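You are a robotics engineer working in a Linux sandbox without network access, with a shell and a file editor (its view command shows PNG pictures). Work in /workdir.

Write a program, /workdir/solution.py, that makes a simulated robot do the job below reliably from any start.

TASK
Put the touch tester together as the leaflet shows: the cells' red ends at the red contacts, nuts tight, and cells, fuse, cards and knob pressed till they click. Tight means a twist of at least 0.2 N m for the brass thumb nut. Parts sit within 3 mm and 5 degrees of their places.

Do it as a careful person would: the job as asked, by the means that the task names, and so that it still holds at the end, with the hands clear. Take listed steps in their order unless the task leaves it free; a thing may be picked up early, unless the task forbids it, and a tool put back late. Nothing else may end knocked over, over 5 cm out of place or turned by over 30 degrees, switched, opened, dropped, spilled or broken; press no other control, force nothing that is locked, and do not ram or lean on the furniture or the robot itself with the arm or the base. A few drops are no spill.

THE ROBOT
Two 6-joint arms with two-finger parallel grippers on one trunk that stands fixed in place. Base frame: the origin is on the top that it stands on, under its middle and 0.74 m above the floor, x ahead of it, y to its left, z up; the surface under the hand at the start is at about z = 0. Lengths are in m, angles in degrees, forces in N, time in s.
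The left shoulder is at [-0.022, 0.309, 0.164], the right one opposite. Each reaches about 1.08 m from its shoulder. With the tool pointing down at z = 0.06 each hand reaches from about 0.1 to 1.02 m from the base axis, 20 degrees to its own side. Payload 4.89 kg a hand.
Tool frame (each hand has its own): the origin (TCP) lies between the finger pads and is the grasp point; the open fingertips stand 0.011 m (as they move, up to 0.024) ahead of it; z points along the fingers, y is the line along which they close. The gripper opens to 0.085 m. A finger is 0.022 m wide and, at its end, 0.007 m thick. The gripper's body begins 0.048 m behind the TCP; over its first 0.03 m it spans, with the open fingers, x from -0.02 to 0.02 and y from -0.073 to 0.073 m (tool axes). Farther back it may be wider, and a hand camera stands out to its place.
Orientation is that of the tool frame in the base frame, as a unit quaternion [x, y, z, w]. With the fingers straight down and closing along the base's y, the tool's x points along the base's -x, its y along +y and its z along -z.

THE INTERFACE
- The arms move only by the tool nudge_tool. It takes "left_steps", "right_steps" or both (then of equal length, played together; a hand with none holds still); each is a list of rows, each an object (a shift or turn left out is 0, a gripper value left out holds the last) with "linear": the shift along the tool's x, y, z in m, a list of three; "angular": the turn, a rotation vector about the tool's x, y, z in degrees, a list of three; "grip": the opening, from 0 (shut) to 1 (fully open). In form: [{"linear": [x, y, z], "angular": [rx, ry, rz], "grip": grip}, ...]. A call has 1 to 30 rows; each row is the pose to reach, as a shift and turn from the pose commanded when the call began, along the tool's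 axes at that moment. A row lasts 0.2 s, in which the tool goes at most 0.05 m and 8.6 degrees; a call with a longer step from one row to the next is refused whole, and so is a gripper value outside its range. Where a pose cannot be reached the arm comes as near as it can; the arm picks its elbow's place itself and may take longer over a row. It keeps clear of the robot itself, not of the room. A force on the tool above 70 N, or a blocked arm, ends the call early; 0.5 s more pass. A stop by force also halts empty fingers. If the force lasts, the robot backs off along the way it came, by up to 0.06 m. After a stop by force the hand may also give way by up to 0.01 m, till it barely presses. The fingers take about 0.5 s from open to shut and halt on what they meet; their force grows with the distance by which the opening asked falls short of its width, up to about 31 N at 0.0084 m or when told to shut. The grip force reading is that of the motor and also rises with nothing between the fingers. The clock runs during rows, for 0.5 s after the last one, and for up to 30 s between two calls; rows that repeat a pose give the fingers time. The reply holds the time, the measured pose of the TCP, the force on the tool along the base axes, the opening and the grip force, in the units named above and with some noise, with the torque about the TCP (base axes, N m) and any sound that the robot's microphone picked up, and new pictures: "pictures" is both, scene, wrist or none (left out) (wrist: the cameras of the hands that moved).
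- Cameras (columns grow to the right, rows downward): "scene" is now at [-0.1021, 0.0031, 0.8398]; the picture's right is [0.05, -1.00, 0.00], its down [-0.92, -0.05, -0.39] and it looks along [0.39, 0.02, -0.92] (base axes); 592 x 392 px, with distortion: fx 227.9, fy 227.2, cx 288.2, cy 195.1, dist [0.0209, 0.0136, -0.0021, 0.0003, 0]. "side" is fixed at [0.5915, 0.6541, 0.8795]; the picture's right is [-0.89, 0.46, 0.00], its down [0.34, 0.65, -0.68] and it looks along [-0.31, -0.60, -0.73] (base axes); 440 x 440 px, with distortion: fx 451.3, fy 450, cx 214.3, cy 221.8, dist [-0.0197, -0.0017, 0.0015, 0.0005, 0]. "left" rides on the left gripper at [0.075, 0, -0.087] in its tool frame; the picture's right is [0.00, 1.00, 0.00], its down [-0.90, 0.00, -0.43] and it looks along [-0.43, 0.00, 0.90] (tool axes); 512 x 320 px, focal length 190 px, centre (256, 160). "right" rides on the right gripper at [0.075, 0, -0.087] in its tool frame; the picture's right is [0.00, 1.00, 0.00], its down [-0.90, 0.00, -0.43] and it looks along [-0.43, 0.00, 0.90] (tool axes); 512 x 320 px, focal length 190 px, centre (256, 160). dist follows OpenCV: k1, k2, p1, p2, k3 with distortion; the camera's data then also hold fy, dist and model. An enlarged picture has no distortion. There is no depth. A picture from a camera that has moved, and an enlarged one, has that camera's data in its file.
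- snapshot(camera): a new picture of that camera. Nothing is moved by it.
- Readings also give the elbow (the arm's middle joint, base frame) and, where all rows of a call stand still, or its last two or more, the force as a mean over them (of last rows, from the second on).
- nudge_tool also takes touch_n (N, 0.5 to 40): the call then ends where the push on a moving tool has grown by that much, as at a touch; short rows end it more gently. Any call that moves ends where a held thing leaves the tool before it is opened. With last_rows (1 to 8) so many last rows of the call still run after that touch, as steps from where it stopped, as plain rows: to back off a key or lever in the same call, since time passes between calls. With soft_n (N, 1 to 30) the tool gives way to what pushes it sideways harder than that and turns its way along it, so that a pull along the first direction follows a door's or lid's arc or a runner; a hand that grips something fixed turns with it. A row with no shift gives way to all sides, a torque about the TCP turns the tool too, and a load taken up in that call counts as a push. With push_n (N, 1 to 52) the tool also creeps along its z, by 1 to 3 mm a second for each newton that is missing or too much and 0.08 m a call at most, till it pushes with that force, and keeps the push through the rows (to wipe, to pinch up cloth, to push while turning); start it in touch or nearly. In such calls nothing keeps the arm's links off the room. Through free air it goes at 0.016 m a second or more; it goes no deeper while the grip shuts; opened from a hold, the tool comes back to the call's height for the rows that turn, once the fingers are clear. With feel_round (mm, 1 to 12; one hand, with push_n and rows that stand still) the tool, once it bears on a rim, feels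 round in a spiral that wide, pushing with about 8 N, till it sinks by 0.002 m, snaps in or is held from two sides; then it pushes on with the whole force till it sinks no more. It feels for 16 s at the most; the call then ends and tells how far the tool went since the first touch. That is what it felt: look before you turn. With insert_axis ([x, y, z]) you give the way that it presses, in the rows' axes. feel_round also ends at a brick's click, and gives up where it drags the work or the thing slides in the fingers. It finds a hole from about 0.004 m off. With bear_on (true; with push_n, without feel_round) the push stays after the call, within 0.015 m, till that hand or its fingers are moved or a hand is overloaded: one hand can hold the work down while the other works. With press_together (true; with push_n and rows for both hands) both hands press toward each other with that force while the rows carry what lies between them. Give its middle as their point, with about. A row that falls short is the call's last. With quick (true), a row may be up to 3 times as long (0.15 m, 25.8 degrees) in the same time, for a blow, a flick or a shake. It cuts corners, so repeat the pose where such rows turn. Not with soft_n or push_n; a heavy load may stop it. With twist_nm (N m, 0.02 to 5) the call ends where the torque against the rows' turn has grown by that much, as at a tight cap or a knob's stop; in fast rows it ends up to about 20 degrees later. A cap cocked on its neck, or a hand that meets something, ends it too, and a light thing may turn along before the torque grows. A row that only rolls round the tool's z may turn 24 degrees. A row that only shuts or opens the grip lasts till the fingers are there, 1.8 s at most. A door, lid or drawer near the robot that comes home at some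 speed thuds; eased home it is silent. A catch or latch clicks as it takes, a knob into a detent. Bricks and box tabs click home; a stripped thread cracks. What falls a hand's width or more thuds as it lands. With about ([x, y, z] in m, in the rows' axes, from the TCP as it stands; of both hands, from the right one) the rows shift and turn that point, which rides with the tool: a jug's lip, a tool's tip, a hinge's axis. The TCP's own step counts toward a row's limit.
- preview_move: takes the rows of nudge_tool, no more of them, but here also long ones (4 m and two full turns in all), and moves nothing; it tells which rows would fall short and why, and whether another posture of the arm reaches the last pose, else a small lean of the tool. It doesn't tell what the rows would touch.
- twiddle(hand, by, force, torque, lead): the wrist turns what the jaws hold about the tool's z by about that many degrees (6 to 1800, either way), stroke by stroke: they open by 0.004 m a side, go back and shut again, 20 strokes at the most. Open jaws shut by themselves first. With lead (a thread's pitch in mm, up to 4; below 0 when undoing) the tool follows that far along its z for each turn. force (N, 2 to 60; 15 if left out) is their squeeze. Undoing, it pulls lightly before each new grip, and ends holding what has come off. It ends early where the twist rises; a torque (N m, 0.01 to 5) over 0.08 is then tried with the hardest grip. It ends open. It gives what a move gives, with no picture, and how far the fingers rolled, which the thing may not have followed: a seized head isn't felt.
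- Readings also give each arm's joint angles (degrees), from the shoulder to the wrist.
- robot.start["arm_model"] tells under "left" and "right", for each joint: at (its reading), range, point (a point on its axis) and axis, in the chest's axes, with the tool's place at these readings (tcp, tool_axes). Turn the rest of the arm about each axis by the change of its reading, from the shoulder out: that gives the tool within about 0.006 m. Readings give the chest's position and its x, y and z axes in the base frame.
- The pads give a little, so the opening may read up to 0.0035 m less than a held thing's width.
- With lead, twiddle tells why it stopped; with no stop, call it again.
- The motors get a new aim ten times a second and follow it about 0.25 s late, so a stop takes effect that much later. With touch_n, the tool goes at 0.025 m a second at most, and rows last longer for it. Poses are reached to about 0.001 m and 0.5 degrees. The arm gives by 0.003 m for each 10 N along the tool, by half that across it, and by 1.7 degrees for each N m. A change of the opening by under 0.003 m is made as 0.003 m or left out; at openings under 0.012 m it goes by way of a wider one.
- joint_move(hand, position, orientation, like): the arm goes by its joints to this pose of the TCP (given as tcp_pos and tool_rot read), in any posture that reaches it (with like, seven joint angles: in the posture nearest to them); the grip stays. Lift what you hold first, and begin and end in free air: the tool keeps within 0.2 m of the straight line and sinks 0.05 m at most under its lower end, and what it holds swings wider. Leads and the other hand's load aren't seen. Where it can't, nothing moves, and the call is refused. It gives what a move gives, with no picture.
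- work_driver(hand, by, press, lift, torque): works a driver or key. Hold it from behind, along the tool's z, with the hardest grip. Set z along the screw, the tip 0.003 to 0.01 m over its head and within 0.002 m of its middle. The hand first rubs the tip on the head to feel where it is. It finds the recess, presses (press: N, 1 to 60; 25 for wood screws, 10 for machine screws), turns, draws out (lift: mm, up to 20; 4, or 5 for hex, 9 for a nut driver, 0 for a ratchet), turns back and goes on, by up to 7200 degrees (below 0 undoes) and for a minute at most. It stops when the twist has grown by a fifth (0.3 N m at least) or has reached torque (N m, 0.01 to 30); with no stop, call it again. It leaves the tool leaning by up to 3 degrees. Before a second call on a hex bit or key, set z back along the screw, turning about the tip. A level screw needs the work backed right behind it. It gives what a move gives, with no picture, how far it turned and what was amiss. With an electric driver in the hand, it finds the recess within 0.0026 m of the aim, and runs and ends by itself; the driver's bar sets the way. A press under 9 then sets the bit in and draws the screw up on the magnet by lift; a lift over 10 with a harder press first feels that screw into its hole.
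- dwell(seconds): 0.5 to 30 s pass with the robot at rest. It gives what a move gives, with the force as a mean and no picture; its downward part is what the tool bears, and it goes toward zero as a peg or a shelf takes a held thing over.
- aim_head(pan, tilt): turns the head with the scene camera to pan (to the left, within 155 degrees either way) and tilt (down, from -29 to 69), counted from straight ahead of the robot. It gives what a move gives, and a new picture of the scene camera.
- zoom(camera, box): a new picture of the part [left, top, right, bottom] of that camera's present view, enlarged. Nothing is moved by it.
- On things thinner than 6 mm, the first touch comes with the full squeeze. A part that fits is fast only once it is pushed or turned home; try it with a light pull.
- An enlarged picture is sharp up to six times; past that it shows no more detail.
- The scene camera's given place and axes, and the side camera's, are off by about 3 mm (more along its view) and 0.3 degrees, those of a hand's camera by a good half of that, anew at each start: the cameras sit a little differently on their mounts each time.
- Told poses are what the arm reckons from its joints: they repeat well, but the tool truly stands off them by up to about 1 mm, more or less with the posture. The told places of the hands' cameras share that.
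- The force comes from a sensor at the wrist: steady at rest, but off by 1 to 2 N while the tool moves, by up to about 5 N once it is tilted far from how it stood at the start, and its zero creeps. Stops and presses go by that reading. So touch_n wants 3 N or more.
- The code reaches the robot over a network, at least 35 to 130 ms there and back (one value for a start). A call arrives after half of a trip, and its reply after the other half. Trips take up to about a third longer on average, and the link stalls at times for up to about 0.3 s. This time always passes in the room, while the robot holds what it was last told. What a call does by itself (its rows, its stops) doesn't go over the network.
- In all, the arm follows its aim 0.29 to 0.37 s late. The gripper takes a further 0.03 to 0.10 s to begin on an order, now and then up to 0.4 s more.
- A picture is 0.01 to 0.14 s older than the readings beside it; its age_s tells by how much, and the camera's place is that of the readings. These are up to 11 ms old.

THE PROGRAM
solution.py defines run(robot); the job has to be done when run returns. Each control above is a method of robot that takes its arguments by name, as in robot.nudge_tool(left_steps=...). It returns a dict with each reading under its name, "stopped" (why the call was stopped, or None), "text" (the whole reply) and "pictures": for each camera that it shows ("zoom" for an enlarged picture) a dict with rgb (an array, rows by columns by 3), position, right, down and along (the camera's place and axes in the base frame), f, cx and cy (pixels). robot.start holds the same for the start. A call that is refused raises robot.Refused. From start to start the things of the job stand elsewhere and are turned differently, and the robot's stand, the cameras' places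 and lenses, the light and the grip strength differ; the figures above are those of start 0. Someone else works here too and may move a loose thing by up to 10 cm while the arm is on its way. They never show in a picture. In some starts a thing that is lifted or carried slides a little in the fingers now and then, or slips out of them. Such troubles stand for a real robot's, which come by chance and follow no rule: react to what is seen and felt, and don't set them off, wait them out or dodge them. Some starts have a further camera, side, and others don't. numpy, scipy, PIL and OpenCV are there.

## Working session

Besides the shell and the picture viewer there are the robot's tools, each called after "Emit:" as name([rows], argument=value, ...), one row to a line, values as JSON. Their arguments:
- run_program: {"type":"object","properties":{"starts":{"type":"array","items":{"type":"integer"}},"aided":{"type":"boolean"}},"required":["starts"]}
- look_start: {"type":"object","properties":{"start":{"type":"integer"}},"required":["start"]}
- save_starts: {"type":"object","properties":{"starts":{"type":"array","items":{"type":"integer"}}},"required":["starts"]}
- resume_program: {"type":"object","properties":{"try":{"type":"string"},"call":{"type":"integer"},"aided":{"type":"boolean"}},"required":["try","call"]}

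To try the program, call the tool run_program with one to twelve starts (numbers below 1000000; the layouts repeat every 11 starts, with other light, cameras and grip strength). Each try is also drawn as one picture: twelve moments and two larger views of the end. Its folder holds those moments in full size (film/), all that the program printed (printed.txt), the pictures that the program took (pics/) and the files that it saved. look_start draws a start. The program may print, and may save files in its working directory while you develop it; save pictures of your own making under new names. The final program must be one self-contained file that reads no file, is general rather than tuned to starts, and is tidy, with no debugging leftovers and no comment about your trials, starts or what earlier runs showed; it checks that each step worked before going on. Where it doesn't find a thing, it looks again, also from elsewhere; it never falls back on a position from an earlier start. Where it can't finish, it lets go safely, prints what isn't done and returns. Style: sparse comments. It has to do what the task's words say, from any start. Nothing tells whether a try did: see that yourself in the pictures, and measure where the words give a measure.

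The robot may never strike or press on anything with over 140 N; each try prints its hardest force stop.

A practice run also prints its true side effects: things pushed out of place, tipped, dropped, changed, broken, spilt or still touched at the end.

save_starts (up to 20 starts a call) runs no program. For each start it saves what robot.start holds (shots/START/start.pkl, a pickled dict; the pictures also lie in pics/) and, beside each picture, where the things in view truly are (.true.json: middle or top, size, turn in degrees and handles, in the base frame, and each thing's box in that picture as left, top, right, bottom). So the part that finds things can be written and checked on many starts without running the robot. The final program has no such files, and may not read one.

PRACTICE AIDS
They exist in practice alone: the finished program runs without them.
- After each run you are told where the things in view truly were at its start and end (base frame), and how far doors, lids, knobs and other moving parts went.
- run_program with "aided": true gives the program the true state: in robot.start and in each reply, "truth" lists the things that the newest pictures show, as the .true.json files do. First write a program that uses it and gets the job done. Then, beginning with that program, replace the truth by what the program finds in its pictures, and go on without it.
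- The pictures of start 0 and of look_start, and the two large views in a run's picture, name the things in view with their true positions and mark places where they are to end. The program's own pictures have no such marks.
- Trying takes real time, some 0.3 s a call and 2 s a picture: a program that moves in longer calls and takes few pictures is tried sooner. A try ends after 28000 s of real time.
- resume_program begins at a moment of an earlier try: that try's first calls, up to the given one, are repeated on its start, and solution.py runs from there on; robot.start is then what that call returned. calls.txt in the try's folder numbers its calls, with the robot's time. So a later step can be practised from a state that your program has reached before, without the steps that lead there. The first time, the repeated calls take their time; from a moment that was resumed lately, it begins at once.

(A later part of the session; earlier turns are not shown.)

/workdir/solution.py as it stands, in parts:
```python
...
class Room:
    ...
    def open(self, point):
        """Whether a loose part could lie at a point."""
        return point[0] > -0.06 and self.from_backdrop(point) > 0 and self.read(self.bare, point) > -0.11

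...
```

```bash
cd /workdir && cat src/g_work.py src/h_job.py
```

```text
# ---------------------------------------------------------------- handling the parts

SLIDES = ((0, 0, 0), (4, 0, 0), (-4, 0, 0), (0, 5, 0), (0, 0, 9), (0, 0, -9))


class Hands(Bench):
    """Takes, carries and lets go."""

    def sharpen(self, arm, thing):
        """A last look before a grip, from the posture that will take the thing."""
        view = self.study(arm, thing, thing.bounds(0.008))
        if not shows([view], thing.kind, thing.T):
            raise Setback(f"the {thing.kind.name} is no longer where it was")
        T, score = refine([view], thing.kind, thing.T, (3, 3, 0.1, 0.5, 0.5, 1.5), 1.8 * MM)
        if score > 0.25 and gap(T, thing.T)[0] < 4 * MM:
            thing.T = at_rest(thing.kind, T, self.others(thing))

    def close_on(self, arm, thing, grip, goal):
        ends = apply(arm.T, [p for p in pad_points(arm.width) if p[2] > (tip(arm.width) - 7) * MM])
        if arm.T[2, 3] - goal[2, 3] > 2.5 * MM or arm.pinch(grip.width):
            suspect = self.room.from_rests(ends) < 2 * MM
            thing.bumps.append(ends[suspect] if suspect.any() else ends)
            thing.doubts = max(0, thing.doubts) + 1
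            raise Setback(f"the fingers met something beside the {thing.kind.name}")
        if not grip.holds(arm):
            thing.misses += arm.width < 1
            raise Setback(f"the {thing.kind.name} did not come between the pads")
        self.room.remove(thing, lifted=True)
        thing.misses, thing.bumps, thing.balky = 0, [], False
        arm.load, arm.grasp = (thing, squared(inv(arm.T) @ thing.T, grip)), grip

    def take(self, arm, thing, grip, way):
        turn = inv(thing.T) @ way.part
        self.use(arm).fingers(way.opening)
        self.tried[arm, grip] += 1
        if not arm.go(shifted(way.T, arm.upward(way.T) * RISE), [way.T]):
            self.tried[arm] += 1
            raise Setback(f"there is no way to the {thing.kind.name}")
        self.sharpen(arm, thing)
        thing.T = thing.T @ turn
        goal = thing.T @ grip.T
        try:
            arm.line(arm.sink(goal, (0.042, 0.034)), 0.004, hold=1, touch_n=6)
            self.close_on(arm, thing, grip, goal)
        except Setback:
            arm.fingers(way.opening)
            raise
        finally:
            self.lift(arm)
        still_held(arm)

    def slide(self, arm, thing, grip, end):
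        """Slides a thing along its floor under the shut fingers."""
        start = thing.T @ grip.T
        self.use(arm).fingers(0)
        self.tried["slide"] += 1
        if not arm.go(shifted(start, arm.upward(start) * RISE), [start]):
            raise Setback(f"there is no way to the {thing.kind.name}")
        arm.line(shifted(arm.sink(start, (0.03, 0.02)), -arm.upward(start) * 0.006), 0.001, hold=1, touch_n=3)
        if abs(arm.T[2, 3] - start[2, 3] + 2 * MM) < 3 * MM:
            arm.line(shifted(pose(arm.T[:3, 3], arm.aim[:3, :3]), -EZ * 1.8 * MM), hold=1)
            start = arm.T
            arm.line(end @ inv(thing.T) @ arm.aim, 0.003, hold=1, touch_n=9)
            thing.T = arm.T @ inv(start) @ thing.T
        thing.doubts, thing.bumps = -2, []
        if arm.width > 0.5:  # something thin has got wedged between the pads
            arm.fingers(6)
        self.lift(arm)

    def lift(self, arm):
        """Goes up, first a little aside if the load would catch on something and is free to move so."""
        start, up, options = arm.aim.copy(), arm.upward(arm.aim), [EZ * 0]
        if arm.load:
            options += [rot(EZ * a) @ EX * r for r in (0.008, 0.016, 0.028, 0.045) for a in range(0, 360, 30)]
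        paths = [[shifted(start, up * z + k * aside) for z, k in ((0.012, 0), (0.018, 1), (RISE, 1), (0.09, 1))]
                 for aside in options]

        def room(path):
            poses = np.vstack([straight(a, b, 0.008) for a, b in zip(path, path[1:])])
            if arm.load is None or not within_limits(arm.chain.solve(poses)).all():
                return -1.0
            points = placed(poses, np.vstack([apply(arm.load[1], arm.load[0].kind.hull), pad_points(arm.width)]))
            return min(0.005, self.room.distance(points.reshape(-1, 3), (Room.RESTS, Room.TABLE)).min())

        path = paths[0] if room(paths[0]) > 0.002 else max(paths, key=lambda p: max(0.0, room(p)))
        arm.play([T for a, b in zip([start] + path, path[:3]) for T in straight(a, b, 0.008)[1:]])

    def gauge(self, arm):
        """Looks how the load really sits between the pads, where it may have slid."""
        thing, held = still_held(arm)
        thing.T, kind = arm.T @ held, thing.kind
        view = arm.look(np.vstack([apply(thing.T, kind.hull) + (0, 0, z) for z in (0.004, -0.008)]), 1.2)
        pivot = pose(apply(held, arm.grasp.centre))
        fits = []
        for (x, z, turn), play in itertools.product(SLIDES, (0.05, 6) if kind.standing else [6]):
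            start = view.tool @ pivot @ at(x, 0, z, rot(EY * turn)) @ inv(pivot) @ held
            slack = (4, 0.3, 4, 0.5, play, 5 if len(kind.phases) > 1 else 0.5)
            T, score = refine([view], kind, start, slack, 1.5 * MM, view.tool[:3, :3], kind.shape)
            # A card is taken for turned only if that shows plainly, since it jams when it is set in askew.
            handicap = 0.03 * bool(x or z or turn) + 0.1 * bool(kind.standing and (turn or play > 1))
            fits.append((score * agreement([view], kind, T[None])[0] ** 0.3 - handicap, T))
        score, T = max(fits, key=lambda f: f[0])
        # One picture tells little about a shift along its line of sight, unless the thing has plainly slid.
        centre = apply(T, arm.grasp.centre)
        ray, slide = unit(centre - view.eye), centre - apply(view.tool @ held, arm.grasp.centre)
        trust = np.clip(np.linalg.norm(np.cross(slide, ray)) / (2.5 * MM), 0.25, 1)
        arm.load = (thing, inv(view.tool) @ shifted(T, -(1 - trust) * (slide @ ray) * ray))
        return score

    def pass_on(self, giver, grip):
        """The other hand takes the load over."""
        taker, (thing, held) = giver.other, giver.load
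        opening = grip.width + 9
        taker.fingers(opening)
        for hold, meet in itertools.islice(meetings(giver, held, grip), 8):
            if self.use(giver).go(hold) and taker.go(meet @ at(z=-55), [meet]):
                break
        else:
            raise Setback("the hands cannot meet")
        self.gauge(giver)
        thing.T, views = giver.T @ giver.load[1], []
        for side in (-28, 28):
            spot = meet @ at(0, side, -50)
            if taker.free(spot[None])[0]:
                taker.line(spot, hold=1)
                views.append(taker.look(thing.bounds(0.006), 1.1))
                views[-1].screens.append((finger_shape(giver.width), giver.T))
        T, score = refine(views, thing.kind, thing.T, (2, 2, 2, 1, 1, 1), 2 * MM, shape=thing.kind.shape)
        if score > 0.25 and gap(T, thing.T)[0] < 4 * MM:
            thing.T = T
        goal = shifted(meet, apply(thing.T, grip.centre) - apply(meet @ inv(grip.T), grip.centre))
        taker.line(goal @ at(z=-22))
        taker.line(goal, 0.004, hold=1, touch_n=4)
        taker.fingers(0)
        if not grip.holds(taker):
            taker.fingers(opening)
            taker.line(meet @ at(z=-55))
            raise Setback(f"the {thing.kind.name} was missed in passing it on")
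        taker.load, taker.grasp, giver.load = (thing, squared(inv(taker.T) @ thing.T, grip)), grip, None
        giver.fingers(giver.width + 9)
        giver.line(giver.aim @ at(z=-55))
        self.use(taker)

    def let_go(self, arm, opening):
        thing, held = arm.load
        thing.T = arm.T @ held
        arm.fingers(opening)
        arm.load = None
        self.room.things.append(thing)

    def lay_down(self, arm, ways):
        """Puts the load on the mat by the first of some ways that is open."""
        thing = arm.load[0]
        self.use(arm)
        way = next((w for w in itertools.islice(filter(None, ways), 6) if arm.go(shifted(w.T, EZ * RISE), [w.T])), None)
        if way is None:
            raise Setback(f"there is nowhere to lay the {thing.kind.name} down")
        self.gauge(arm)
        goal = shifted(way.T, -EZ * apply(way.T @ arm.load[1], thing.kind.hull)[:, 2].min())
        arm.line(shifted(goal, EZ * 0.022), 0.008)
        arm.line(shifted(goal, -EZ * min(0.003, max(0.0, apply(goal, pad_points(arm.width))[:, 2].min()))), 0.0015, touch_n=4)
        still_held(arm)
        self.let_go(arm, way.opening)
        self.lift(arm)


def still_held(arm):
    if not arm.grasp.holds(arm):
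        raise Setback(f"the {arm.load[0].kind.name} slipped out of the fingers")
    return arm.load


def squared(held, grip):
    """Where a thing's pose in the tool frame ends up once the pads have centred it."""
    closing = held[:3, :3] @ grip.T[:3, 1]
    centre = apply(held, grip.centre)
    R = rot(np.degrees(np.cross(closing, EY))) @ held[:3, :3]
    return pose(centre * (1, 0, 1) - R @ grip.centre, R)


# ---------------------------------------------------------------- the assembly

FUSE_SEAT, NUT_SEATS = at(0, -52, 10), [at(x, y, DECK) for x, y in STUDS]
STEPS = [("board", BOARD_SEAT), *[("cell", at(x, y, 21)) for x, y in CELL_BAYS], ("fuse", FUSE_SEAT),
         ("cover", COVER_SEAT), *[("nut", seat) for seat in NUT_SEATS],
         *[(colour + " card", at(x, 30, 20)) for colour, x in zip(CARD_COLOURS, SLOTS)], ("knob", at(*SHAFT, 41))]
STEPS.append(STEPS[8])  # the knob may rock the board, so a middle card is pressed once more
ROUNDS = 16
TWIST, LEAST_TWIST, STROKE = 0.3, 0.24, 150
WALL_GRIPS = grips(*[(EY, [-EZ], (0, y, 30), 8, 3, 0) for y in (-88.5, 88.5)],
                   *[(EX, [-EZ], (x, 0, 30), 8, 3, 0) for x in (-103.5, 103.5)], tilts=(0, 15, -15))


class Job(Hands):
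    def __init__(self, robot):
        super().__init__(robot)
        self.chassis = self.worker = None
        self.unsure, self.pending = False, list(STEPS)

    def members(self):
        return [self.chassis] + [thing for thing in self.room.things if thing.seat is not None]

    def face(self):
        """The part by which the tester is recognised."""
        return next((thing for thing in self.members() if thing.kind.name == "cover"), self.chassis)

    def move_tester(self, T):
        change = T @ inv(self.face().T)
        for thing in self.members():
            thing.T = change @ thing.T

    def planner(self, thing, seat):
        return Planner(self.arms, thing, self.chassis.T @ seat, self.tried)

    def fetch(self, thing, seat):
        """Returns the arm that holds the part ready, or None if it was only moved for a better grip."""
        # The cartons do not stand in line, so the fingers may feel their way closer to them if nothing else will do.
        self.room.margin = 0.008 - 0.01 * min(2, self.tried["plan"])
        plan = self.planner(thing, seat).best()
        if plan is None:
            thing.doubts += 1
            self.tried["plan"] += 1
            raise Setback(f"the {thing.kind.name} cannot be gripped where it lies")
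        if plan.slide is not None:
            self.slide(plan.arm, thing, plan.grip, plan.slide)
            return None
        self.take(plan.arm, thing, plan.grip, plan.take)
        if plan.staging:
            self.lay_down(plan.arm, itertools.chain([plan.put], self.planner(thing, seat).berths(plan.arm, plan.grip)))
            return None
        if plan.meeting:
            self.pass_on(plan.arm, plan.meeting)
            return plan.arm.other
        return plan.arm

    def regard(self, arm, thing, seat, *subjects):
        """A picture of a part's seat and the tester round it."""
        points = apply(self.chassis.T @ seat, thing.kind.shape.middle * (1, 1, 0) + ring(0, 0, thing.kind.reach + 0.035, 0, 8))
        return self.behold(arm, points, self.chassis, self.face(), *subjects)

    def register(self, views):
        """Sees exactly where the tester stands."""
        face = self.face()
        level = shifted(face.T, -EZ * self.chassis.T[2, 3])
        starts = [(face.T, 0.05)] if len(views) < 2 else [(level, 1.0), (level, 0.05)]
        fits = [fit(views, face.kind.shape, T, (3, 3, rise, 0.1, 0.1, 1), width) for T, rise in starts for width in (4, 9)]
        T, score = max(fits, key=lambda f: f[1] * (abs(f[0][2, 3] - level[2, 3]) < 1.3 * MM))
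        if score < 0.35:
            self.unsure = True
            raise Setback("the tester is no longer where it was")
        self.move_tester(T)

    def find_tester(self):
        face, rest = self.face(), [t for t in self.room.things if t not in self.members()]
        for _ in range(3):
            arm = self.nearer(face.middle)[0]
            views = self.close_views(arm, face.middle, 0.27, arm.overview)
            for mark, T in locate(views, face.kind, rest, lambda p: math.dist(p[:2], face.middle[:2]) < 0.25, 2)[:1]:
                if mark > 0.2:
                    self.move_tester(flat(T[:3, 3] * (1, 1, 0) + EZ * face.T[2, 3], heading(T[:3, 0])))
                    self.room.add(self.chassis, views)
                    self.unsure = False
                    return
            self.move_tester(self.search(face.kind, None, rest))
        raise Impasse("the tester cannot be made out")

    def aim_at(self, arm, way, seat):
        """Brings the load over the tester and looks past it at its seat."""
        thing, views = arm.load[0], []
        how, level = fitting(thing), frame(-EZ, way.T[:3, 0])
        for aside in (*how.asides, (0, 0)):
            spot = shifted(way.T, EZ * how.hover + level[:, :2] @ aside * MM)
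            if len(views) < 2 and arm.go(spot):
                still_held(arm)
                views.append(self.regard(arm, thing, seat))
        if not views:
            raise Setback(f"there is no way to the seat of the {thing.kind.name}")
        self.register(views)
        if thing.kind.name in PIN_ENDS:
            T, score = fit(views, PIN_ENDS[thing.kind.name], self.chassis.T @ seat, (1.5, 1.5, 0.5, 0, 0, 0), 5)
            return inv(self.chassis.T) @ T if score > 0.4 and gap(T, self.chassis.T @ seat)[0] < 2 * MM else seat
        return seat

    def insert(self, arm, place):
        """Lowers the load into its seat; False if it came down on something else."""
        thing = arm.load[0]
        how = fitting(thing)
        if not arm.go(shifted(place @ inv(arm.load[1]), EZ * how.hover)):
            raise Setback(f"there is no way to the seat of the {thing.kind.name}")
        arm.line(shifted(arm.aim, EZ * min(0.0, how.entry + max(0.02, thing.kind.sag) - how.hover)), 0.008, hold=1)
        self.gauge(arm)
        goal, arm.sounds = place @ inv(arm.load[1]), ""
        aim = arm.sink(goal, how.entry + np.array([0.014, 0.009, 0.004]))
        arm.line(shifted(aim, -EZ * 0.004), 0.0015, hold=1, touch_n=how.push)
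        if how.snug < arm.T[2, 3] - goal[2, 3] < how.entry + 0.004 and arm.grasp.holds(arm):
            arm.play([arm.aim] * 4, push_n=how.push + 2, feel_round=3, insert_axis=(-arm.aim[2, :3]).tolist())
        still_held(arm)
        if arm.T[2, 3] - goal[2, 3] > how.inside:
            arm.line(shifted(arm.aim, EZ * (goal[2, 3] + how.hover - arm.aim[2, 3])), 0.006)
            return False
        return True

    def deliver(self, arm, seat):
        """Puts the load into its seat and lets go, or else lays it down again."""
        thing = arm.load[0]
        self.use(arm)
        for _ in range(3):
            way = arm.grasp.sound and self.planner(thing, seat).put(arm, arm.grasp)
            if not way:
                break
            turn = pose(R=(inv(self.chassis.T @ seat) @ way.part)[:3, :3])
            exact = self.aim_at(arm, way, seat)
            if self.insert(arm, self.chassis.T @ exact @ turn):
                self.let_go(arm, way.opening)
                thing.seat, thing.T, thing.caught = seat, self.chassis.T @ exact, "snap" in arm.sounds
                arm.line(shifted(arm.aim, EZ * 0.035), 0.008)
                self.worker = arm
                return thing
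        self.lay_down(arm, self.planner(thing, seat).berths(arm, arm.grasp))
        raise Setback(f"the {thing.kind.name} would not go into its seat")

    def observe(self, thing, views):
        """Where a part stands, as a pose in its seat's frame; None if it is not seen there."""
        kind = thing.kind
        screens = [[s for s in view.screens if s[1] is not thing.T] for view in views]
        if thing is not self.face():
            self.register(views)
        for view, others in zip(views, screens):
            view.screens = others + [(t.kind.shape, t.T) for t in {self.face()} - {thing}]
        seat, aside = self.chassis.T @ thing.seat, 2.0 if len(views) > 1 else 0.6
        T, score = max((refine(views, kind, shifted(seat, EZ * z), (aside, aside, 5, 2, 2, 5), 1.5 * MM)
                        for z in (0.0, fitting(thing).inside * 0.7)), key=lambda f: f[1])
        return inv(seat) @ T if score > 0.25 and shows(views, kind, T) else None

    def sits(self, thing, seat):
        """Whether a part stands in its seat, if not yet all the way down."""
        how, place = fitting(thing), inv(self.chassis.T @ seat) @ thing.T
        if thing.caught:
            return np.linalg.norm(place[:3, 3]) < 0.02
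        turned = min(gap(place, turn)[1] for turn in how.turns) if thing.kind.axis is None else \
            angle(place[:3, :3] @ thing.kind.axis, thing.kind.axis)
        return np.linalg.norm(place[:2, 3]) < 3 * MM and -3 * MM < place[2, 3] < how.inside + 1 * MM and \
            turned < min(8, 200 * MM / thing.kind.reach)

    def doubt(self, thing):
        """Takes a part for loose again, to be looked at first."""
        thing.seat, thing.doubts = None, -2
        raise Setback(f"the {thing.kind.name} does not seem to sit in its seat")

    def press(self, thing):
        """Presses a part home with shut fingers until it has clicked."""
        how, name = fitting(thing), thing.kind.name
        options = [(way.cost + grip.cost + 30 * (arm is not self.worker), arm, shifted(way.T, -EZ * 2 * MM))
                   for grip in grips((EY, [-EZ], (0, 0, how.top / MM + 2), 0, 0, 0), tilts=(0, 15, -15, 28))
                   for arm in self.arms if (way := reach(arm, thing, grip, thing.T @ turns(EZ, range(0, 360, 15)), 0.04, True))]
        for _, arm, goal in sorted(options, key=lambda o: o[0])[:6]:
            self.use(arm).fingers(0)
            if arm.go(shifted(goal, EZ * 0.04), [goal]):
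                break
        else:
            raise Setback(f"there is no way to press the {name}")
        self.worker, arm.sounds, goal = arm, "", inv(thing.T) @ goal
        self.register([self.regard(arm, thing, thing.seat)])
        goal = thing.T @ goal
        aim = arm.sink(goal, (0.028, 0.02))

        def feel_top():
            arm.line(shifted(aim, -EZ * 0.005), 0.001, hold=1, touch_n=4)
            return arm.T[2, 3] - goal[2, 3]

        height = feel_top()
        standing = -3.5 * MM < height < how.inside + 3 * MM
        for firm in (False, True, True) if standing else ():
            arm.line(shifted(aim, -EZ * 0.016), 0.002, touch_n=40)
            if firm:
                arm.play([arm.aim] * 12, push_n=52)
            thing.caught |= "snap" in arm.sounds
            arm.line(shifted(aim, EZ * (arm.T[2, 3] - goal[2, 3] + 0.006)), 0.005)
            height = feel_top()
            if thing.caught and height < 1.8 * MM:
                break
        arm.line(shifted(aim, EZ * 0.04), 0.008)
        if not standing or height < -3.5 * MM:
            thing.misses += height < 0
            self.doubt(thing)
        if height > 2.2 * MM and not thing.caught:
            thing.balky = True
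            self.doubt(thing)
        if height > 2.2 * MM:
            raise Setback(f"the {name} is not all the way home")

    def sweeps(self, seat):
        """Arms, upright tool poses on a nut's axis and the degrees that they can roll from there, the best first."""
        centre = apply(self.chassis.T @ seat, (0, 0, (4 + tip(25.4)) * MM))
        poses = pose(centre, DOWN) @ turns(EZ, range(0, 360, 15))
        options = []
        for arm in self.arms:
            q = arm.chain.solve(poses)
            if np.isfinite(q).all():
                gaps = np.minimum(arm.own_gaps(q, 40, None, arm.other.at_home) + 0.004,
                                  arm.room_gaps(q, 40, skip=self.members(), pads=False) - 0.008)
                gaps[~within_limits(q)] = -1
                for start, stroke in itertools.product(range(24), (STROKE // 15, 6, 3)):
                    window = np.arange(start - 3, start + stroke + 3) % 24
                    if gaps[window].min() > 0 and np.abs(np.diff(q[window, 5])).max() < 20:
                        worth = stroke + 100 * min(gaps[window].min(), 0.03) + 3 * (arm is self.worker)
                        options.append((worth - 0.002 * abs(q[window, 5].mean()), arm, poses[start], 15 * stroke))
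        return [option[1:] for option in sorted(options, key=lambda o: -o[0])]

    def tighten(self, thing):
        """Runs a nut down its stud and tightens it."""
        for arm, start, stroke in self.sweeps(thing.seat)[:8]:
            self.use(arm).fingers(36)
            if arm.go(shifted(start, EZ * 0.035), [start]):
                break
        else:
            raise Setback("there is no room to turn the nut")
        self.worker, start = arm, inv(self.chassis.T) @ start
        turn, twist, stops = 900 if stroke == STROKE else stroke, TWIST, 0
        for turned in range(0, 10800, turn):
            views = []
            for roll in (min(stroke, 90), 0):
                arm.roll_to(shifted(self.chassis.T @ start, EZ * 0.035) @ pose(R=rot(EZ * roll)))
                views.append(self.regard(arm, thing, thing.seat))
            place = self.observe(thing, views)
            if place is None:
                self.doubt(thing)
            thing.caught |= turned > 0 and place[2, 3] < 4.5 * MM
            # A nut that is upside down drops right down its stud, and one that is askew stays on top.
            if not thing.caught and (place[2, 3] < -2.7 * MM or turned >= 2700):
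                thing.balky = True
                self.doubt(thing)
            stops *= place[2, 3] < 3.2 * MM
            if stops > 1:
                return
            goal = shifted(self.chassis.T @ start, self.chassis.T[:3, :3] @ np.clip(place[:3, 3], (-1, -1, 0), (1, 1, 0.007)))
            arm.line(arm.sink(goal, (0.025, 0.018)), 0.004, hold=1, touch_n=6)
            if "rose to the torque" in arm.call("twiddle", hand=arm.name, by=turn, torque=twist, lead=1.0)["text"]:
                stops += 1
            elif stops or turned >= 2700:  # the pads slip on the knurl
                twist = max(LEAST_TWIST, twist - 0.03 * turn / 900)
            arm.aim = arm.T.copy()
            arm.line(shifted(arm.aim, EZ * 0.03), 0.008, widths=[36])
        raise Impasse("the nut does not come tight on the cover")

    def finish(self, thing):
        if fitting(thing).top:
            self.press(thing)
        elif thing.kind.name == "nut":
            self.tighten(thing)
        elif self.worker:
            place = self.observe(thing, [self.regard(self.worker, thing, thing.seat)])
            if place is None or np.linalg.norm(place[:3, 3]) > 2.8 * MM or gap(place, np.eye(4))[1] > 2.5:
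                self.doubt(thing)

    def recover(self):
        """Notes what has left the fingers or shifted between them."""
        for arm in self.arms:
            arm.pause()
            if arm.load and arm.width <= 0.5:
                thing, held = arm.load
                self.last_seen[thing.kind.name] = apply(arm.T @ held, thing.kind.shape.middle)
                arm.load = None
            elif arm.load and not arm.grasp.holds(arm):
                arm.grasp = arm.grasp.askew(arm.width)

    def place(self, name, seat):
        """Gets a part into its seat and returns it; None if it has only been brought nearer to that."""
        arm = next((a for a in self.arms if a.load), None)
        if arm is None:
            thing = self.find(name, [shifted(self.chassis.T @ seat, EZ * z) for z in (0.002, 0.006)])
            if self.sits(thing, seat) and not thing.balky:
                thing.seat, thing.T, self.worker = seat, self.chassis.T @ seat, None
                return thing
            arm = self.fetch(thing, seat)
        return arm and self.deliver(arm, seat)

    def install(self, name, seat):
        self.tried.clear()
        for _ in range(ROUNDS):
            try:
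                if self.unsure:
                    self.find_tester()
                thing = next((t for t in self.room.things if t.seat is seat), None) or self.place(name, seat)
                if thing:
                    return self.finish(thing)
            except Setback as setback:
                print(f"Trying again: {setback}.")
                self.recover()
        raise Impasse(f"the {name} could not be fitted")

    def ease(self, T):
        """The stroke that is left for both nuts with the chassis at a pose; zero if the fuse could not be set in."""
        kept = self.chassis.T, self.room.things
        self.chassis.T, self.room.things = shifted(T, -EX * 4 * MM), [self.chassis]
        fuse = self.planner(Thing(KINDS["fuse"], T), FUSE_SEAT)
        strokes = [max([stroke for _, _, stroke in self.sweeps(seat)], default=0) for seat in NUT_SEATS]
        reached = any(fuse.put(arm, grip) for arm in self.arms for grip in fuse.how.taking)
        self.chassis.T, self.room.things = kept
        return min(strokes) * reached

    def clear_way(self, end):
        """Whether the chassis can slide to a pose without meeting anything."""
        points = placed(between(self.chassis.T, end, 6), grid(range(-105, 106, 7), range(-90, 91, 6), [5]) * MM)
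        gaps = self.room.distance(points.reshape(-1, 3), (self.chassis, Room.TABLE)).reshape(7, -1).min(1)
        return gaps.min() >= min(5 * MM, gaps[0] - 1 * MM)

    def drag(self, end):
        """Slides the empty chassis by one of its walls, if possible by the one in front."""
        T = self.chassis.T
        shift, options = (end - T)[:3, 3], []
        for arm, grip in itertools.product(self.arms, WALL_GRIPS):
            take, put = (reach(arm, self.chassis, grip, [place], RISE, True) for place in (T, end))
            if take and put:
                options.append((take.cost + put.cost + 2 * angle(shift, T[:3, :3] @ grip.centre), arm, grip, take))
        for _, arm, grip, take in sorted(options, key=lambda o: o[0])[:6]:
            self.use(arm).fingers(take.opening)
            if arm.go(shifted(take.T, EZ * RISE), [take.T, shifted(take.T, shift)]):
                arm.line(arm.sink(take.T, (0.042, 0.034)), 0.004, hold=1, touch_n=6)
                if arm.T[2, 3] - take.T[2, 3] < 2.5 * MM and not arm.pinch(grip.width) and grip.holds(arm):
                    self.room.mat |= self.room.under(self.chassis, 0)
                    arm.line(shifted(arm.aim, shift), 0.004, hold=2, touch_n=30)
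                    self.chassis.T = shifted(T, (arm.T - take.T)[:3, 3] * (1, 1, 0))
                arm.fingers(take.opening)
                self.lift(arm)
                return self.find_tester()

    def make_room(self):
        """Draws the chassis a little away from the robot if it stands too close to be worked on."""
        ends = [shifted(self.chassis.T, rot(EZ * a) @ EX * r) for r in (0.035, 0.022) for a in (0, 30, -30, 60, -60, 90, -90)]
        for _ in range(2):
            if self.ease(self.chassis.T) < STROKE:
                end = max([self.chassis.T, *filter(self.clear_way, ends)], key=self.ease)
                if end is not self.chassis.T:
                    self.drag(end)

    def assemble(self):
        self.prepare()
        self.survey()
        self.chassis = self.find("chassis")
        self.make_room()
        while self.pending:
            self.install(*self.pending[0])
            self.pending.pop(0)

    def withdraw(self):
        """Lets go of anything still held and takes both hands away."""
        self.recover()
        for arm in self.arms * 2:
            try:
                if arm.load:
                    self.lay_down(arm, self.planner(arm.load[0], np.eye(4)).berths(arm, arm.grasp))
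                self.park(arm)
            except Setback as setback:
                print(f"In leaving: {setback}.")
                self.recover()


def run(robot):
    job = Job(robot)
    try:
        job.assemble()
    except (Impasse, Setback, robot.Refused) as trouble:
        print(f"Stopped: {trouble}. Not fitted: {', '.join(name for name, _ in job.pending)}.")
    job.withdraw()
```

```bash
cd /workdir && python - <<'E'
def rd(p):
    L=[l.split() for l in open(p)]
    out=[];t0=0
    for l in L:
        t=float(l[1]); out.append((int(l[0]),l[3][0],round(t-t0,1))); t0=t
    return out
a,b=rd('runs/061_start157/calls.txt'),rd('runs/063_start157/calls.txt')
def show(c,i,j): print(' '.join((f'[{n}]' if n%10==0 else '')+(k if k in 'zp' else f'{"T" if k=="t" else ""}{d}') for n,k,d in c[i:j]))
for (i,j),(k,l) in zip([(118,182),(182,225),(225,286),(286,334),(334,409),(409,484),(484,530),(530,575),(575,618),(618,660),(660,744)],[(118,178),(178,222),(222,282),(282,329),(329,403),(403,478),(478,525),(525,567),(567,610),(610,652),(652,738)]):
    show(a,i,j); show(b,k,l); print()
E
grep -n "def play" -A32 solution.py
```

```text
z [120]p 1.1 1.7 z z z z 1.8 1.1 1.1 [130]3.0 1.8 1.7 z z z z p 2.9 z [140]p 1.5 1.1 z 9.5 p 2.5 z 1.4 1.3 [150]2.7 2.5 2.3 p 6.7 z p 1.5 1.2 z [160]p 1.3 1.1 1.6 z 1.4 1.1 1.1 4.2 1.9 [170]1.8 1.7 p 6.2 z 1.5 1.4 5.5 2.3 1.7 [180]2.4 1.9 p
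z [120]p 1.1 1.7 z z z z 1.6 1.1 1.1 [130]3.0 1.7 1.7 z z z z p 2.9 z [140]p 1.6 z 7.7 p 2.5 z 1.4 1.3 2.7 [150]2.4 2.2 p 6.7 z p 1.6 z p 1.3 [160]1.5 z 1.5 1.1 1.1 4.1 2.3 1.7 1.8 p [170]6.1 z 1.5 1.2 5.7 2.5 1.1 2.2 2.0

3.7 1.1 z p 1.9 z 3.2 [190]p 3.3 1.1 z 1.2 1.3 2.7 2.4 2.2 p [200]3.9 z p 1.6 z p 1.3 1.5 z 1.5 [210]1.1 1.1 4.2 1.7 1.7 1.8 p 5.5 z 1.6 [220]1.3 5.3 2.7 1.1 2.3 1.9
p [180]3.7 z p 1.8 1.2 z 2.7 p 3.3 z [190]1.2 1.3 2.7 2.1 2.1 p 3.9 1.1 z p [200]1.5 z p 1.3 1.5 z 1.4 1.1 1.1 4.0 [210]1.7 1.7 1.7 p 5.5 z 1.4 1.3 5.4 2.5 [220]1.1 2.4 1.9

p 2.3 z p [230]4.3 z 4.0 p 3.5 z 1.5 1.3 2.7 2.1 [240]2.1 1.9 p 5.1 p 5.1 z 1.8 z 1.5 [250]z 1.5 2.1 1.7 1.5 1.3 p 2.9 1.1 p [260]5.7 z p 1.6 z p 1.3 1.7 z 1.6 [270]1.1 1.1 3.1 1.3 1.7 1.8 p 2.6 z 1.5 [280]1.3 4.9 2.6 1.1 2.4 1.7 p
p 2.3 1.1 z p 4.3 z [230]3.4 p 3.6 z 1.4 1.3 2.7 2.5 2.1 1.9 [240]p 5.1 p 5.1 z 1.6 z 1.6 z 1.4 [250]2.1 1.7 1.7 1.3 p 3.0 p 5.7 z p [260]1.5 z p 1.3 1.7 z 1.4 1.0 1.2 3.1 [270]2.1 1.7 1.7 p 2.5 z 1.4 1.3 5.5 2.9 [280]1.1 2.5 1.7

2.5 z p [290]3.9 1.1 z 2.1 p 4.5 z z z z [300]1.3 1.3 2.7 2.7 2.1 p 5.1 z z z [310]z p 2.5 z z z z p 1.6 1.6 [320]z z z z 1.8 1.1 1.1 4.2 1.7 1.7 [330]z z z z p
p 2.5 z p 3.9 z 2.0 [290]p 4.5 z z z z 1.5 1.3 2.7 2.1 [300]2.1 p 5.3 z z z z p 2.3 z [310]z z z p 1.7 1.5 z z z z [320]1.7 1.2 1.1 4.3 1.7 1.7 z z z z

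2.3 z p 1.5 1.1 [340]z 4.6 p 1.5 z 1.5 1.3 2.7 2.6 2.1 [350]p 3.3 z p 1.5 1.1 z p 1.3 1.1 [360]z 2.0 1.1 1.1 2.9 1.7 1.7 1.5 p 3.1 [370]3.5 z 3.5 z 1.8 1.1 1.9 T51.4 1.5 3.5 [380]z 3.5 z 2.0 1.1 1.9 T52.7 1.5 3.5 z [390]3.5 z 2.0 1.1 1.9 T27.9 1.5 2.5 z 3.5 [400]z 2.0 1.1 1.9 T11.9 1.5 3.3 z 3.5 z
[330]p 2.3 z p 1.5 z 4.5 p 1.5 z [340]1.5 1.3 2.7 2.1 2.3 p 3.3 z p 1.5 [350]z p 1.3 1.1 z 1.9 1.1 1.1 2.5 1.7 [360]1.7 1.5 p 3.1 3.5 z 3.5 z 1.7 1.2 [370]1.8 T52.5 1.5 3.5 z 3.5 z 1.9 1.1 1.9 [380]T50.5 1.5 3.5 z 3.6 z 1.8 1.1 1.9 T27.3 [390]1.5 2.5 z 3.5 z 2.0 1.1 1.9 T12.0 1.5 [400]3.3 z 3.6 z

[410]p 3.1 z p 4.3 z 4.3 p 2.3 z [420]1.5 1.3 2.7 2.4 2.1 p 5.1 z p 1.5 [430]z p 1.3 1.1 z 1.9 1.2 1.1 2.0 4.1 [440]1.7 1.8 1.5 p 3.3 3.5 z 3.6 z 1.7 [450]1.1 1.9 T51.7 1.5 3.5 z 3.5 z 1.8 1.1 [460]1.9 T53.2 1.5 3.5 z 3.5 z 1.8 1.1 1.9 [470]T27.9 1.5 2.5 z 3.5 z 1.9 1.1 1.9 T11.7 [480]1.5 3.3 z 3.5 z
p 3.1 z p 4.3 z [410]4.5 p 2.3 1.1 z 1.5 1.3 2.7 2.9 2.1 [420]p 5.1 z p 1.5 z p 1.3 1.1 z [430]2.0 1.1 1.1 2.7 1.7 1.7 1.7 p 3.3 3.5 [440]z 3.6 z 1.7 1.2 1.9 T51.7 1.5 3.5 z [450]3.5 z 2.0 1.1 1.9 T51.5 1.5 3.5 z 3.5 [460]z 2.0 1.1 1.9 T28.1 1.5 2.7 z 3.5 z [470]2.0 1.2 1.8 T11.7 1.5 3.3 z 3.6 z

p 4.4 1.1 p 3.1 [490]1.1 z p 1.6 z 3.0 p 2.9 z 1.4 [500]1.3 2.7 1.9 2.1 p 3.5 z p 1.5 z [510]p 1.3 1.3 z 1.7 1.1 1.1 4.8 1.7 1.7 [520]1.8 p 2.5 z 1.4 1.3 5.6 2.3 1.1 1.5 [530]1.9
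p [480]4.3 1.1 p 3.1 z p 1.5 1.1 z 3.2 [490]p 2.9 z 1.4 1.3 2.7 2.3 2.3 p 3.5 [500]1.1 z p 1.5 z p 1.3 1.3 z 1.8 [510]1.1 1.1 4.7 2.2 1.7 1.8 p 2.5 z 1.4 [520]1.3 5.5 2.3 1.1 1.3 1.9

p 2.6 z p 1.5 z 2.9 p 1.3 [540]z 1.4 1.3 2.7 2.4 2.1 p 4.0 z p [550]1.5 z p 1.3 1.3 z 1.8 1.2 1.1 4.8 [560]1.7 1.7 1.8 p 2.5 z 1.4 1.3 5.7 2.3 [570]1.1 1.3 1.9 p 2.3 z
p 2.5 z p [530]1.5 z 2.8 p 1.3 z 1.2 1.3 2.7 2.1 [540]2.1 p 3.9 z p 1.5 z p 1.3 1.3 [550]z 1.8 1.1 1.1 4.7 2.1 1.7 1.8 p 2.5 [560]z 1.5 1.3 5.6 2.3 1.7 2.4 1.9

p 1.5 1.1 z [580]3.1 p 1.4 z 1.5 1.3 2.7 2.2 2.2 p [590]3.6 1.1 z p 1.5 z p 1.3 1.3 z [600]1.7 1.1 1.1 4.5 1.7 1.8 1.7 p 2.5 z [610]1.5 1.3 5.6 2.3 1.1 1.3 1.9 p 1.7
p 2.3 [570]z p 1.5 1.1 z 3.1 p 1.3 z 1.5 [580]1.3 2.7 2.1 2.1 p 3.5 z p 1.6 z [590]p 1.3 1.3 z 1.9 1.1 1.1 4.3 1.7 1.7 [600]1.8 p 2.6 z 1.4 1.3 5.8 2.3 1.7 2.4 [610]2.1

z [620]p 1.5 z 4.8 p 1.9 z 1.3 1.3 2.7 [630]2.4 2.2 p 2.5 z p 1.5 z p 1.3 [640]1.3 z 1.7 1.1 1.1 4.7 2.1 1.7 1.8 p [650]2.5 z 1.4 1.3 5.7 2.3 1.7 2.5 1.9 p [660]3.7
p 1.7 z p 1.5 z 5.2 p 2.0 [620]z 1.5 1.3 2.7 2.1 2.1 p 2.5 z p [630]1.5 z p 1.3 1.3 z 1.9 1.0 1.2 4.7 [640]2.1 1.7 1.8 p 2.5 z 1.4 1.3 5.6 2.3 [650]1.7 2.5 1.9

1.1 p 3.1 1.1 z p 3.1 z 3.9 [670]p 3.1 z 1.4 1.3 2.7 2.5 2.3 p 2.9 [680]z 1.9 4.2 1.7 2.1 p 2.7 z p 3.1 [690]z 2.3 p 2.3 z 1.4 1.3 2.7 2.5 2.2 [700]p 3.3 z p 1.5 z p 1.3 1.2 z [710]1.4 1.2 1.1 2.3 4.8 1.7 1.7 1.8 p 1.9 [720]z 1.4 1.3 5.6 2.3 1.1 1.3 1.9 1.6 p [730]1.5 1.1 z 1.5 1.3 5.4 2.5 1.1 2.6 1.9 [740]1.1 1.1 p 3.7 1.1
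p 3.7 1.1 p 3.1 z p [660]3.9 z 4.4 p 3.1 1.1 z 1.4 1.3 2.9 [670]2.4 2.3 p 2.9 z 1.9 4.2 1.7 2.1 p [680]2.7 z p 3.1 z 2.2 p 2.3 z 1.5 [690]1.3 2.7 2.3 2.3 p 3.3 z p 1.5 1.1 [700]z p 1.3 1.1 z 1.5 1.1 1.1 2.3 5.9 [710]1.7 1.7 1.8 p 1.9 z 1.5 1.3 5.2 2.5 [720]1.7 2.3 1.9 1.6 p 1.5 z 1.4 1.3 5.7 [730]2.3 1.7 2.2 1.9 1.1 1.2 p 3.7 1.1

755:    def play(self, poses, widths=(), **options):
756-        """Runs through the poses, the first of them with these openings; returns why it stopped early, if it did."""
757-        for k in range(0, len(poses), 30):
758-            part = poses[k:k + 30]
759-            reply = self.call("nudge_tool", **{self.name + "_steps": self.rows(part, widths[k:])}, **options)
760-            self.aim = part[-1].copy()
761-            distance, degrees = gap(self.aim, self.T)
762-            if reply["stopped"] or options.get("push_n") or distance > 0.015 or degrees > 3:
763-                self.aim = self.T.copy() if degrees > 1.5 else pose(self.T[:3, 3], self.aim[:3, :3])
764-                return reply["stopped"] or "fell short"
765-        return None
766-
767-    def line(self, goal, step=0.02, hold=0, **options):
768-        return self.play(list(straight(self.aim, goal, step, 6.0)[1:]) + [goal] * hold, **options)
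769-
770-    def fingers(self, width):
771-        return self.play([self.aim] * 4, [width] * 4)
772-
773-    def pinch(self, width):
774-        """Shuts the fingers in steps on something that wide; returns why they stopped early, if they did."""
775-        widths = [*np.arange(self.width - 4, max(width, 13), -4), 0, 0, 0, 0]
776-        return self.play([self.aim] * len(widths), widths, touch_n=20)
777-
778-    def roll_to(self, goal):
779-        """Moves by the joints to a pose close by that differs mainly by the roll of the wrist."""
780-        start, end = self.chain.solve([self.aim, goal])
781-        self.play([*self.chain.links(np.linspace(start, end, 2 + int(abs(end - start)[5] / 7))[1:])[1], goal])
782-
783-    def pause(self, seconds=0.5):
784-        self.call("dwell", seconds=seconds)
785-
786-    def upward(self, T):
787-        """The way up from a tool pose; beside the arm's foot it slants back, clear of the collar."""
```

```bash
cd /workdir && cat > solution.py <<'E'
def run(robot):
    print([l for l in robot.start["text"].split("\n") if not l.startswith(("left joints", "right", "chest", "head"))])
E
```

```text
(no output)
```

Emit:
resume_program(try="061_start157", call=439)

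```text
start 157: the program ran to its end; ended at 761 s after 0 calls; force stops 1, the hardest at 70 N; side effects: touch nut is still touched; picture: runs/064_start157/film.png
truly, at the start (base frame, m): touch tester chassis middle [0.3, 0.01, 0.026], turned -91.0 degrees; main board middle [0.111, -0.165, 0.018], turned -88.0 degrees; tester cover middle [0.329, 0.267, 0.014], turned -13.0 degrees; cell middle [0.189, -0.377, 0.009], turned 67.0 degrees; cell middle [0.323, -0.445, 0.011], turned -66.0 degrees; fuse middle [0.434, -0.132, 0.003], turned 59.0 degrees; brass thumb nut middle [0.062, 0.19, 0.007], turned 105.0 degrees; brass thumb nut middle [0.22, 0.449, 0.007], turned 23.0 degrees; round knob middle [0.116, 0.317, 0.008], turned 15.0 degrees; red model card middle [0.322, -0.204, 0.026], turned -88.0 degrees; blue model card middle [0.326, -0.3, 0.026], turned -88.0 degrees; yellow model card middle [0.324, -0.268, 0.026], turned -88.0 degrees; white model card middle [0.32, -0.173, 0.026], turned -88.0 degrees; tester leaflet middle [0.574, -0.006, 0.133], turned -89.0 degrees; sealed cragfil carton middle [0.617, -0.435, 0.052], turned -92.0 degrees; sealed cragfil carton middle [0.623, -0.56, 0.052], turned -88.0 degrees
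truly, at the end (base frame, m): touch tester chassis middle [0.299, 0.011, 0.026], turned -91.0 degrees; main board middle [0.328, 0.011, 0.034], turned -91.0 degrees; tester cover middle [0.299, 0.012, 0.05], turned -91.0 degrees; cell middle [0.246, -0.04, 0.021], turned -91.0 degrees; fuse middle [0.247, 0.012, 0.021], turned 89.0 degrees; brass thumb nut middle [0.28, 0.1, 0.046], turned 126.0 degrees; brass thumb nut middle [0.277, -0.076, 0.052], turned -46.0 degrees; round knob middle [0.116, 0.317, 0.008], turned 15.0 degrees; red model card middle [0.322, -0.204, 0.026], turned -88.0 degrees; blue model card middle [0.326, -0.3, 0.026], turned -88.0 degrees; yellow model card middle [0.324, -0.268, 0.026], turned -88.0 degrees; white model card middle [0.32, -0.173, 0.026], turned -88.0 degrees; slotted card holder middle [0.323, -0.236, 0.009], turned -88.0 degrees; ribbed board rest middle [0.213, -0.225, 0.007], turned -90.0 degrees; tester leaflet middle [0.574, -0.006, 0.133], turned -89.0 degrees; cell rest middle [0.362, -0.388, 0.007], turned -81.0 degrees
['t: 760.5', 'left_tcp_pos: [0.2823, -0.0813, 0.0729]', 'left_tool_rot: [0.375, 0.889, 0.102, -0.242]', 'left_ft_force: [0.8, 0.1, 3.1]', 'left_mean force: [-0.28, 0.18, 9.32]', 'left_moment: [-0.17, -0.02, 0.05]', 'left_gripper_width: 0.0255', 'left_gripper_force: 42.7', 'left_joint angles: [50.8, 31.8, 0.0, 87.8, 89.2, 87.4, 4.4]', 'left_elbow: [0.1961, 0.2421, 0.525]', 'the left tool went since the first touch: [-0.0008, -0.002, -0.0061]', 'stops so far: 1, the hardest at 70 N', 'stopped in row 4 (left hand): it sank and bears again, or is held from two sides; the commanded pose is now the measured one']
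```

Emit:
resume_program(try="061_start157", call=438)

```text
start 157: the program ran to its end; ended at 756 s after 0 calls; force stops 1, the hardest at 70 N; side effects: touch nut is still touched; picture: runs/065_start157/film.png
truly, at the start (base frame, m): touch tester chassis middle [0.3, 0.01, 0.026], turned -91.0 degrees; main board middle [0.111, -0.165, 0.018], turned -88.0 degrees; tester cover middle [0.329, 0.267, 0.014], turned -13.0 degrees; cell middle [0.189, -0.377, 0.009], turned 67.0 degrees; cell middle [0.323, -0.445, 0.011], turned -66.0 degrees; fuse middle [0.434, -0.132, 0.003], turned 59.0 degrees; brass thumb nut middle [0.062, 0.19, 0.007], turned 105.0 degrees; brass thumb nut middle [0.22, 0.449, 0.007], turned 23.0 degrees; round knob middle [0.116, 0.317, 0.008], turned 15.0 degrees; red model card middle [0.322, -0.204, 0.026], turned -88.0 degrees; blue model card middle [0.326, -0.3, 0.026], turned -88.0 degrees; yellow model card middle [0.324, -0.268, 0.026], turned -88.0 degrees; white model card middle [0.32, -0.173, 0.026], turned -88.0 degrees; tester leaflet middle [0.574, -0.006, 0.133], turned -89.0 degrees; sealed cragfil carton middle [0.617, -0.435, 0.052], turned -92.0 degrees; sealed cragfil carton middle [0.623, -0.56, 0.052], turned -88.0 degrees
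truly, at the end (base frame, m): touch tester chassis middle [0.299, 0.011, 0.026], turned -91.0 degrees; main board middle [0.328, 0.011, 0.034], turned -91.0 degrees; tester cover middle [0.299, 0.012, 0.05], turned -91.0 degrees; cell middle [0.246, -0.04, 0.021], turned -91.0 degrees; fuse middle [0.247, 0.012, 0.021], turned 89.0 degrees; brass thumb nut middle [0.28, 0.1, 0.046], turned 126.0 degrees; brass thumb nut middle [0.278, -0.074, 0.058], turned -46.0 degrees; round knob middle [0.116, 0.317, 0.008], turned 15.0 degrees; red model card middle [0.322, -0.204, 0.026], turned -88.0 degrees; blue model card middle [0.326, -0.3, 0.026], turned -88.0 degrees; yellow model card middle [0.324, -0.268, 0.026], turned -88.0 degrees; white model card middle [0.32, -0.173, 0.026], turned -88.0 degrees; slotted card holder middle [0.323, -0.236, 0.009], turned -88.0 degrees; ribbed board rest middle [0.213, -0.225, 0.007], turned -90.0 degrees; tester leaflet middle [0.574, -0.006, 0.133], turned -89.0 degrees; cell rest middle [0.362, -0.388, 0.007], turned -81.0 degrees
['t: 756.4', 'left_tcp_pos: [0.2831, -0.0794, 0.0791]', 'left_tool_rot: [0.37, 0.891, 0.104, -0.241]', 'left_ft_force: [0.8, -0.5, 2.7]', 'left_moment: [-0.09, -0.02, 0.02]', 'left_gripper_width: 0.0255', 'left_gripper_force: 42.9', 'left_joint angles: [50.6, 31.2, 0.0, 87.7, 88.6, 87.6, 4.9]', 'left_elbow: [0.1941, 0.2451, 0.528]', 'stops so far: 1, the hardest at 70 N', "stopped in row 7 (left hand): the force on the tool changed by as much as was asked; the commanded pose now lies on the row's line, as far along as the tool got"]
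```

Emit:
resume_program(try="061_start157", call=286)

```text
start 157: the program ran to its end; ended at 412 s after 0 calls; force stops 1, the hardest at 70 N; side effects: none; picture: runs/066_start157/film.png
truly, at the start (base frame, m): touch tester chassis middle [0.3, 0.01, 0.026], turned -91.0 degrees; main board middle [0.111, -0.165, 0.018], turned -88.0 degrees; tester cover middle [0.329, 0.267, 0.014], turned -13.0 degrees; cell middle [0.189, -0.377, 0.009], turned 67.0 degrees; cell middle [0.323, -0.445, 0.011], turned -66.0 degrees; fuse middle [0.434, -0.132, 0.003], turned 59.0 degrees; brass thumb nut middle [0.062, 0.19, 0.007], turned 105.0 degrees; brass thumb nut middle [0.22, 0.449, 0.007], turned 23.0 degrees; round knob middle [0.116, 0.317, 0.008], turned 15.0 degrees; red model card middle [0.322, -0.204, 0.026], turned -88.0 degrees; blue model card middle [0.326, -0.3, 0.026], turned -88.0 degrees; yellow model card middle [0.324, -0.268, 0.026], turned -88.0 degrees; white model card middle [0.32, -0.173, 0.026], turned -88.0 degrees; tester leaflet middle [0.574, -0.006, 0.133], turned -89.0 degrees; sealed cragfil carton middle [0.617, -0.435, 0.052], turned -92.0 degrees; sealed cragfil carton middle [0.623, -0.56, 0.052], turned -88.0 degrees
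truly, at the end (base frame, m): touch tester chassis middle [0.3, 0.01, 0.026], turned -91.0 degrees; main board middle [0.329, 0.01, 0.034], turned -92.0 degrees; tester cover middle [0.329, 0.267, 0.014], turned -13.0 degrees; cell middle [0.249, 0.064, 0.021], turned -92.0 degrees; cell middle [0.246, -0.04, 0.021], turned -91.0 degrees; fuse middle [0.248, 0.012, 0.021], turned 88.0 degrees; brass thumb nut middle [0.062, 0.19, 0.007], turned 105.0 degrees; brass thumb nut middle [0.22, 0.449, 0.007], turned 23.0 degrees; round knob middle [0.116, 0.317, 0.008], turned 15.0 degrees; red model card middle [0.322, -0.204, 0.026], turned -88.0 degrees; blue model card middle [0.326, -0.3, 0.026], turned -88.0 degrees; yellow model card middle [0.324, -0.268, 0.026], turned -88.0 degrees; white model card middle [0.32, -0.173, 0.026], turned -88.0 degrees; ribbed board rest middle [0.213, -0.225, 0.007], turned -90.0 degrees; slotted card holder middle [0.323, -0.236, 0.009], turned -88.0 degrees; tester leaflet middle [0.574, -0.006, 0.133], turned -89.0 degrees
['every row is in reach']
```

Emit:
resume_program(try="061_start157", call=178)

```text
start 157: the program ran to its end; ended at 242 s after 0 calls; force stops 0; side effects: touch cell is still touched; picture: runs/067_start157/film.png
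truly, at the start (base frame, m): touch tester chassis middle [0.3, 0.01, 0.026], turned -91.0 degrees; main board middle [0.111, -0.165, 0.018], turned -88.0 degrees; tester cover middle [0.329, 0.267, 0.014], turned -13.0 degrees; cell middle [0.189, -0.377, 0.009], turned 67.0 degrees; cell middle [0.323, -0.445, 0.011], turned -66.0 degrees; fuse middle [0.434, -0.132, 0.003], turned 59.0 degrees; brass thumb nut middle [0.062, 0.19, 0.007], turned 105.0 degrees; brass thumb nut middle [0.22, 0.449, 0.007], turned 23.0 degrees; round knob middle [0.116, 0.317, 0.008], turned 15.0 degrees; red model card middle [0.322, -0.204, 0.026], turned -88.0 degrees; blue model card middle [0.326, -0.3, 0.026], turned -88.0 degrees; yellow model card middle [0.324, -0.268, 0.026], turned -88.0 degrees; white model card middle [0.32, -0.173, 0.026], turned -88.0 degrees; tester leaflet middle [0.574, -0.006, 0.133], turned -89.0 degrees; sealed cragfil carton middle [0.617, -0.435, 0.052], turned -92.0 degrees; sealed cragfil carton middle [0.623, -0.56, 0.052], turned -88.0 degrees
truly, at the end (base frame, m): touch tester chassis middle [0.3, 0.01, 0.026], turned -91.0 degrees; main board middle [0.329, 0.01, 0.034], turned -92.0 degrees; tester cover middle [0.329, 0.267, 0.014], turned -13.0 degrees; cell middle [0.249, 0.064, 0.021], turned -92.0 degrees; cell middle [0.323, -0.445, 0.011], turned -66.0 degrees; fuse middle [0.434, -0.132, 0.003], turned 59.0 degrees; brass thumb nut middle [0.062, 0.19, 0.007], turned 105.0 degrees; brass thumb nut middle [0.22, 0.449, 0.007], turned 23.0 degrees; round knob middle [0.116, 0.317, 0.008], turned 15.0 degrees; red model card middle [0.322, -0.204, 0.026], turned -88.0 degrees; blue model card middle [0.326, -0.3, 0.026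], turned -88.0 degrees; yellow model card middle [0.324, -0.268, 0.026], turned -88.0 degrees; white model card middle [0.32, -0.173, 0.026], turned -88.0 degrees; ribbed board rest middle [0.213, -0.225, 0.007], turned -90.0 degrees; slotted card holder middle [0.323, -0.236, 0.009], turned -88.0 degrees; tester leaflet middle [0.574, -0.006, 0.133], turned -89.0 degrees
['t: 241.9', 'left_tcp_pos: [0.3998, 0.52, 0.35]', 'left_tool_rot: [0.001, 1.0, 0.0, 0.001]', 'left_ft_force: [0.1, -0.1, 0.1]', 'left_moment: [0.01, 0.01, 0.04]', 'left_gripper_width: 0.0853', 'left_gripper_force: 0.0', 'left_joint angles: [-38.6, -22.5, 0.0, 107.3, 84.9, 90.0, -38.7]', 'left_elbow: [-0.0619, 0.3131, 0.557]']
```

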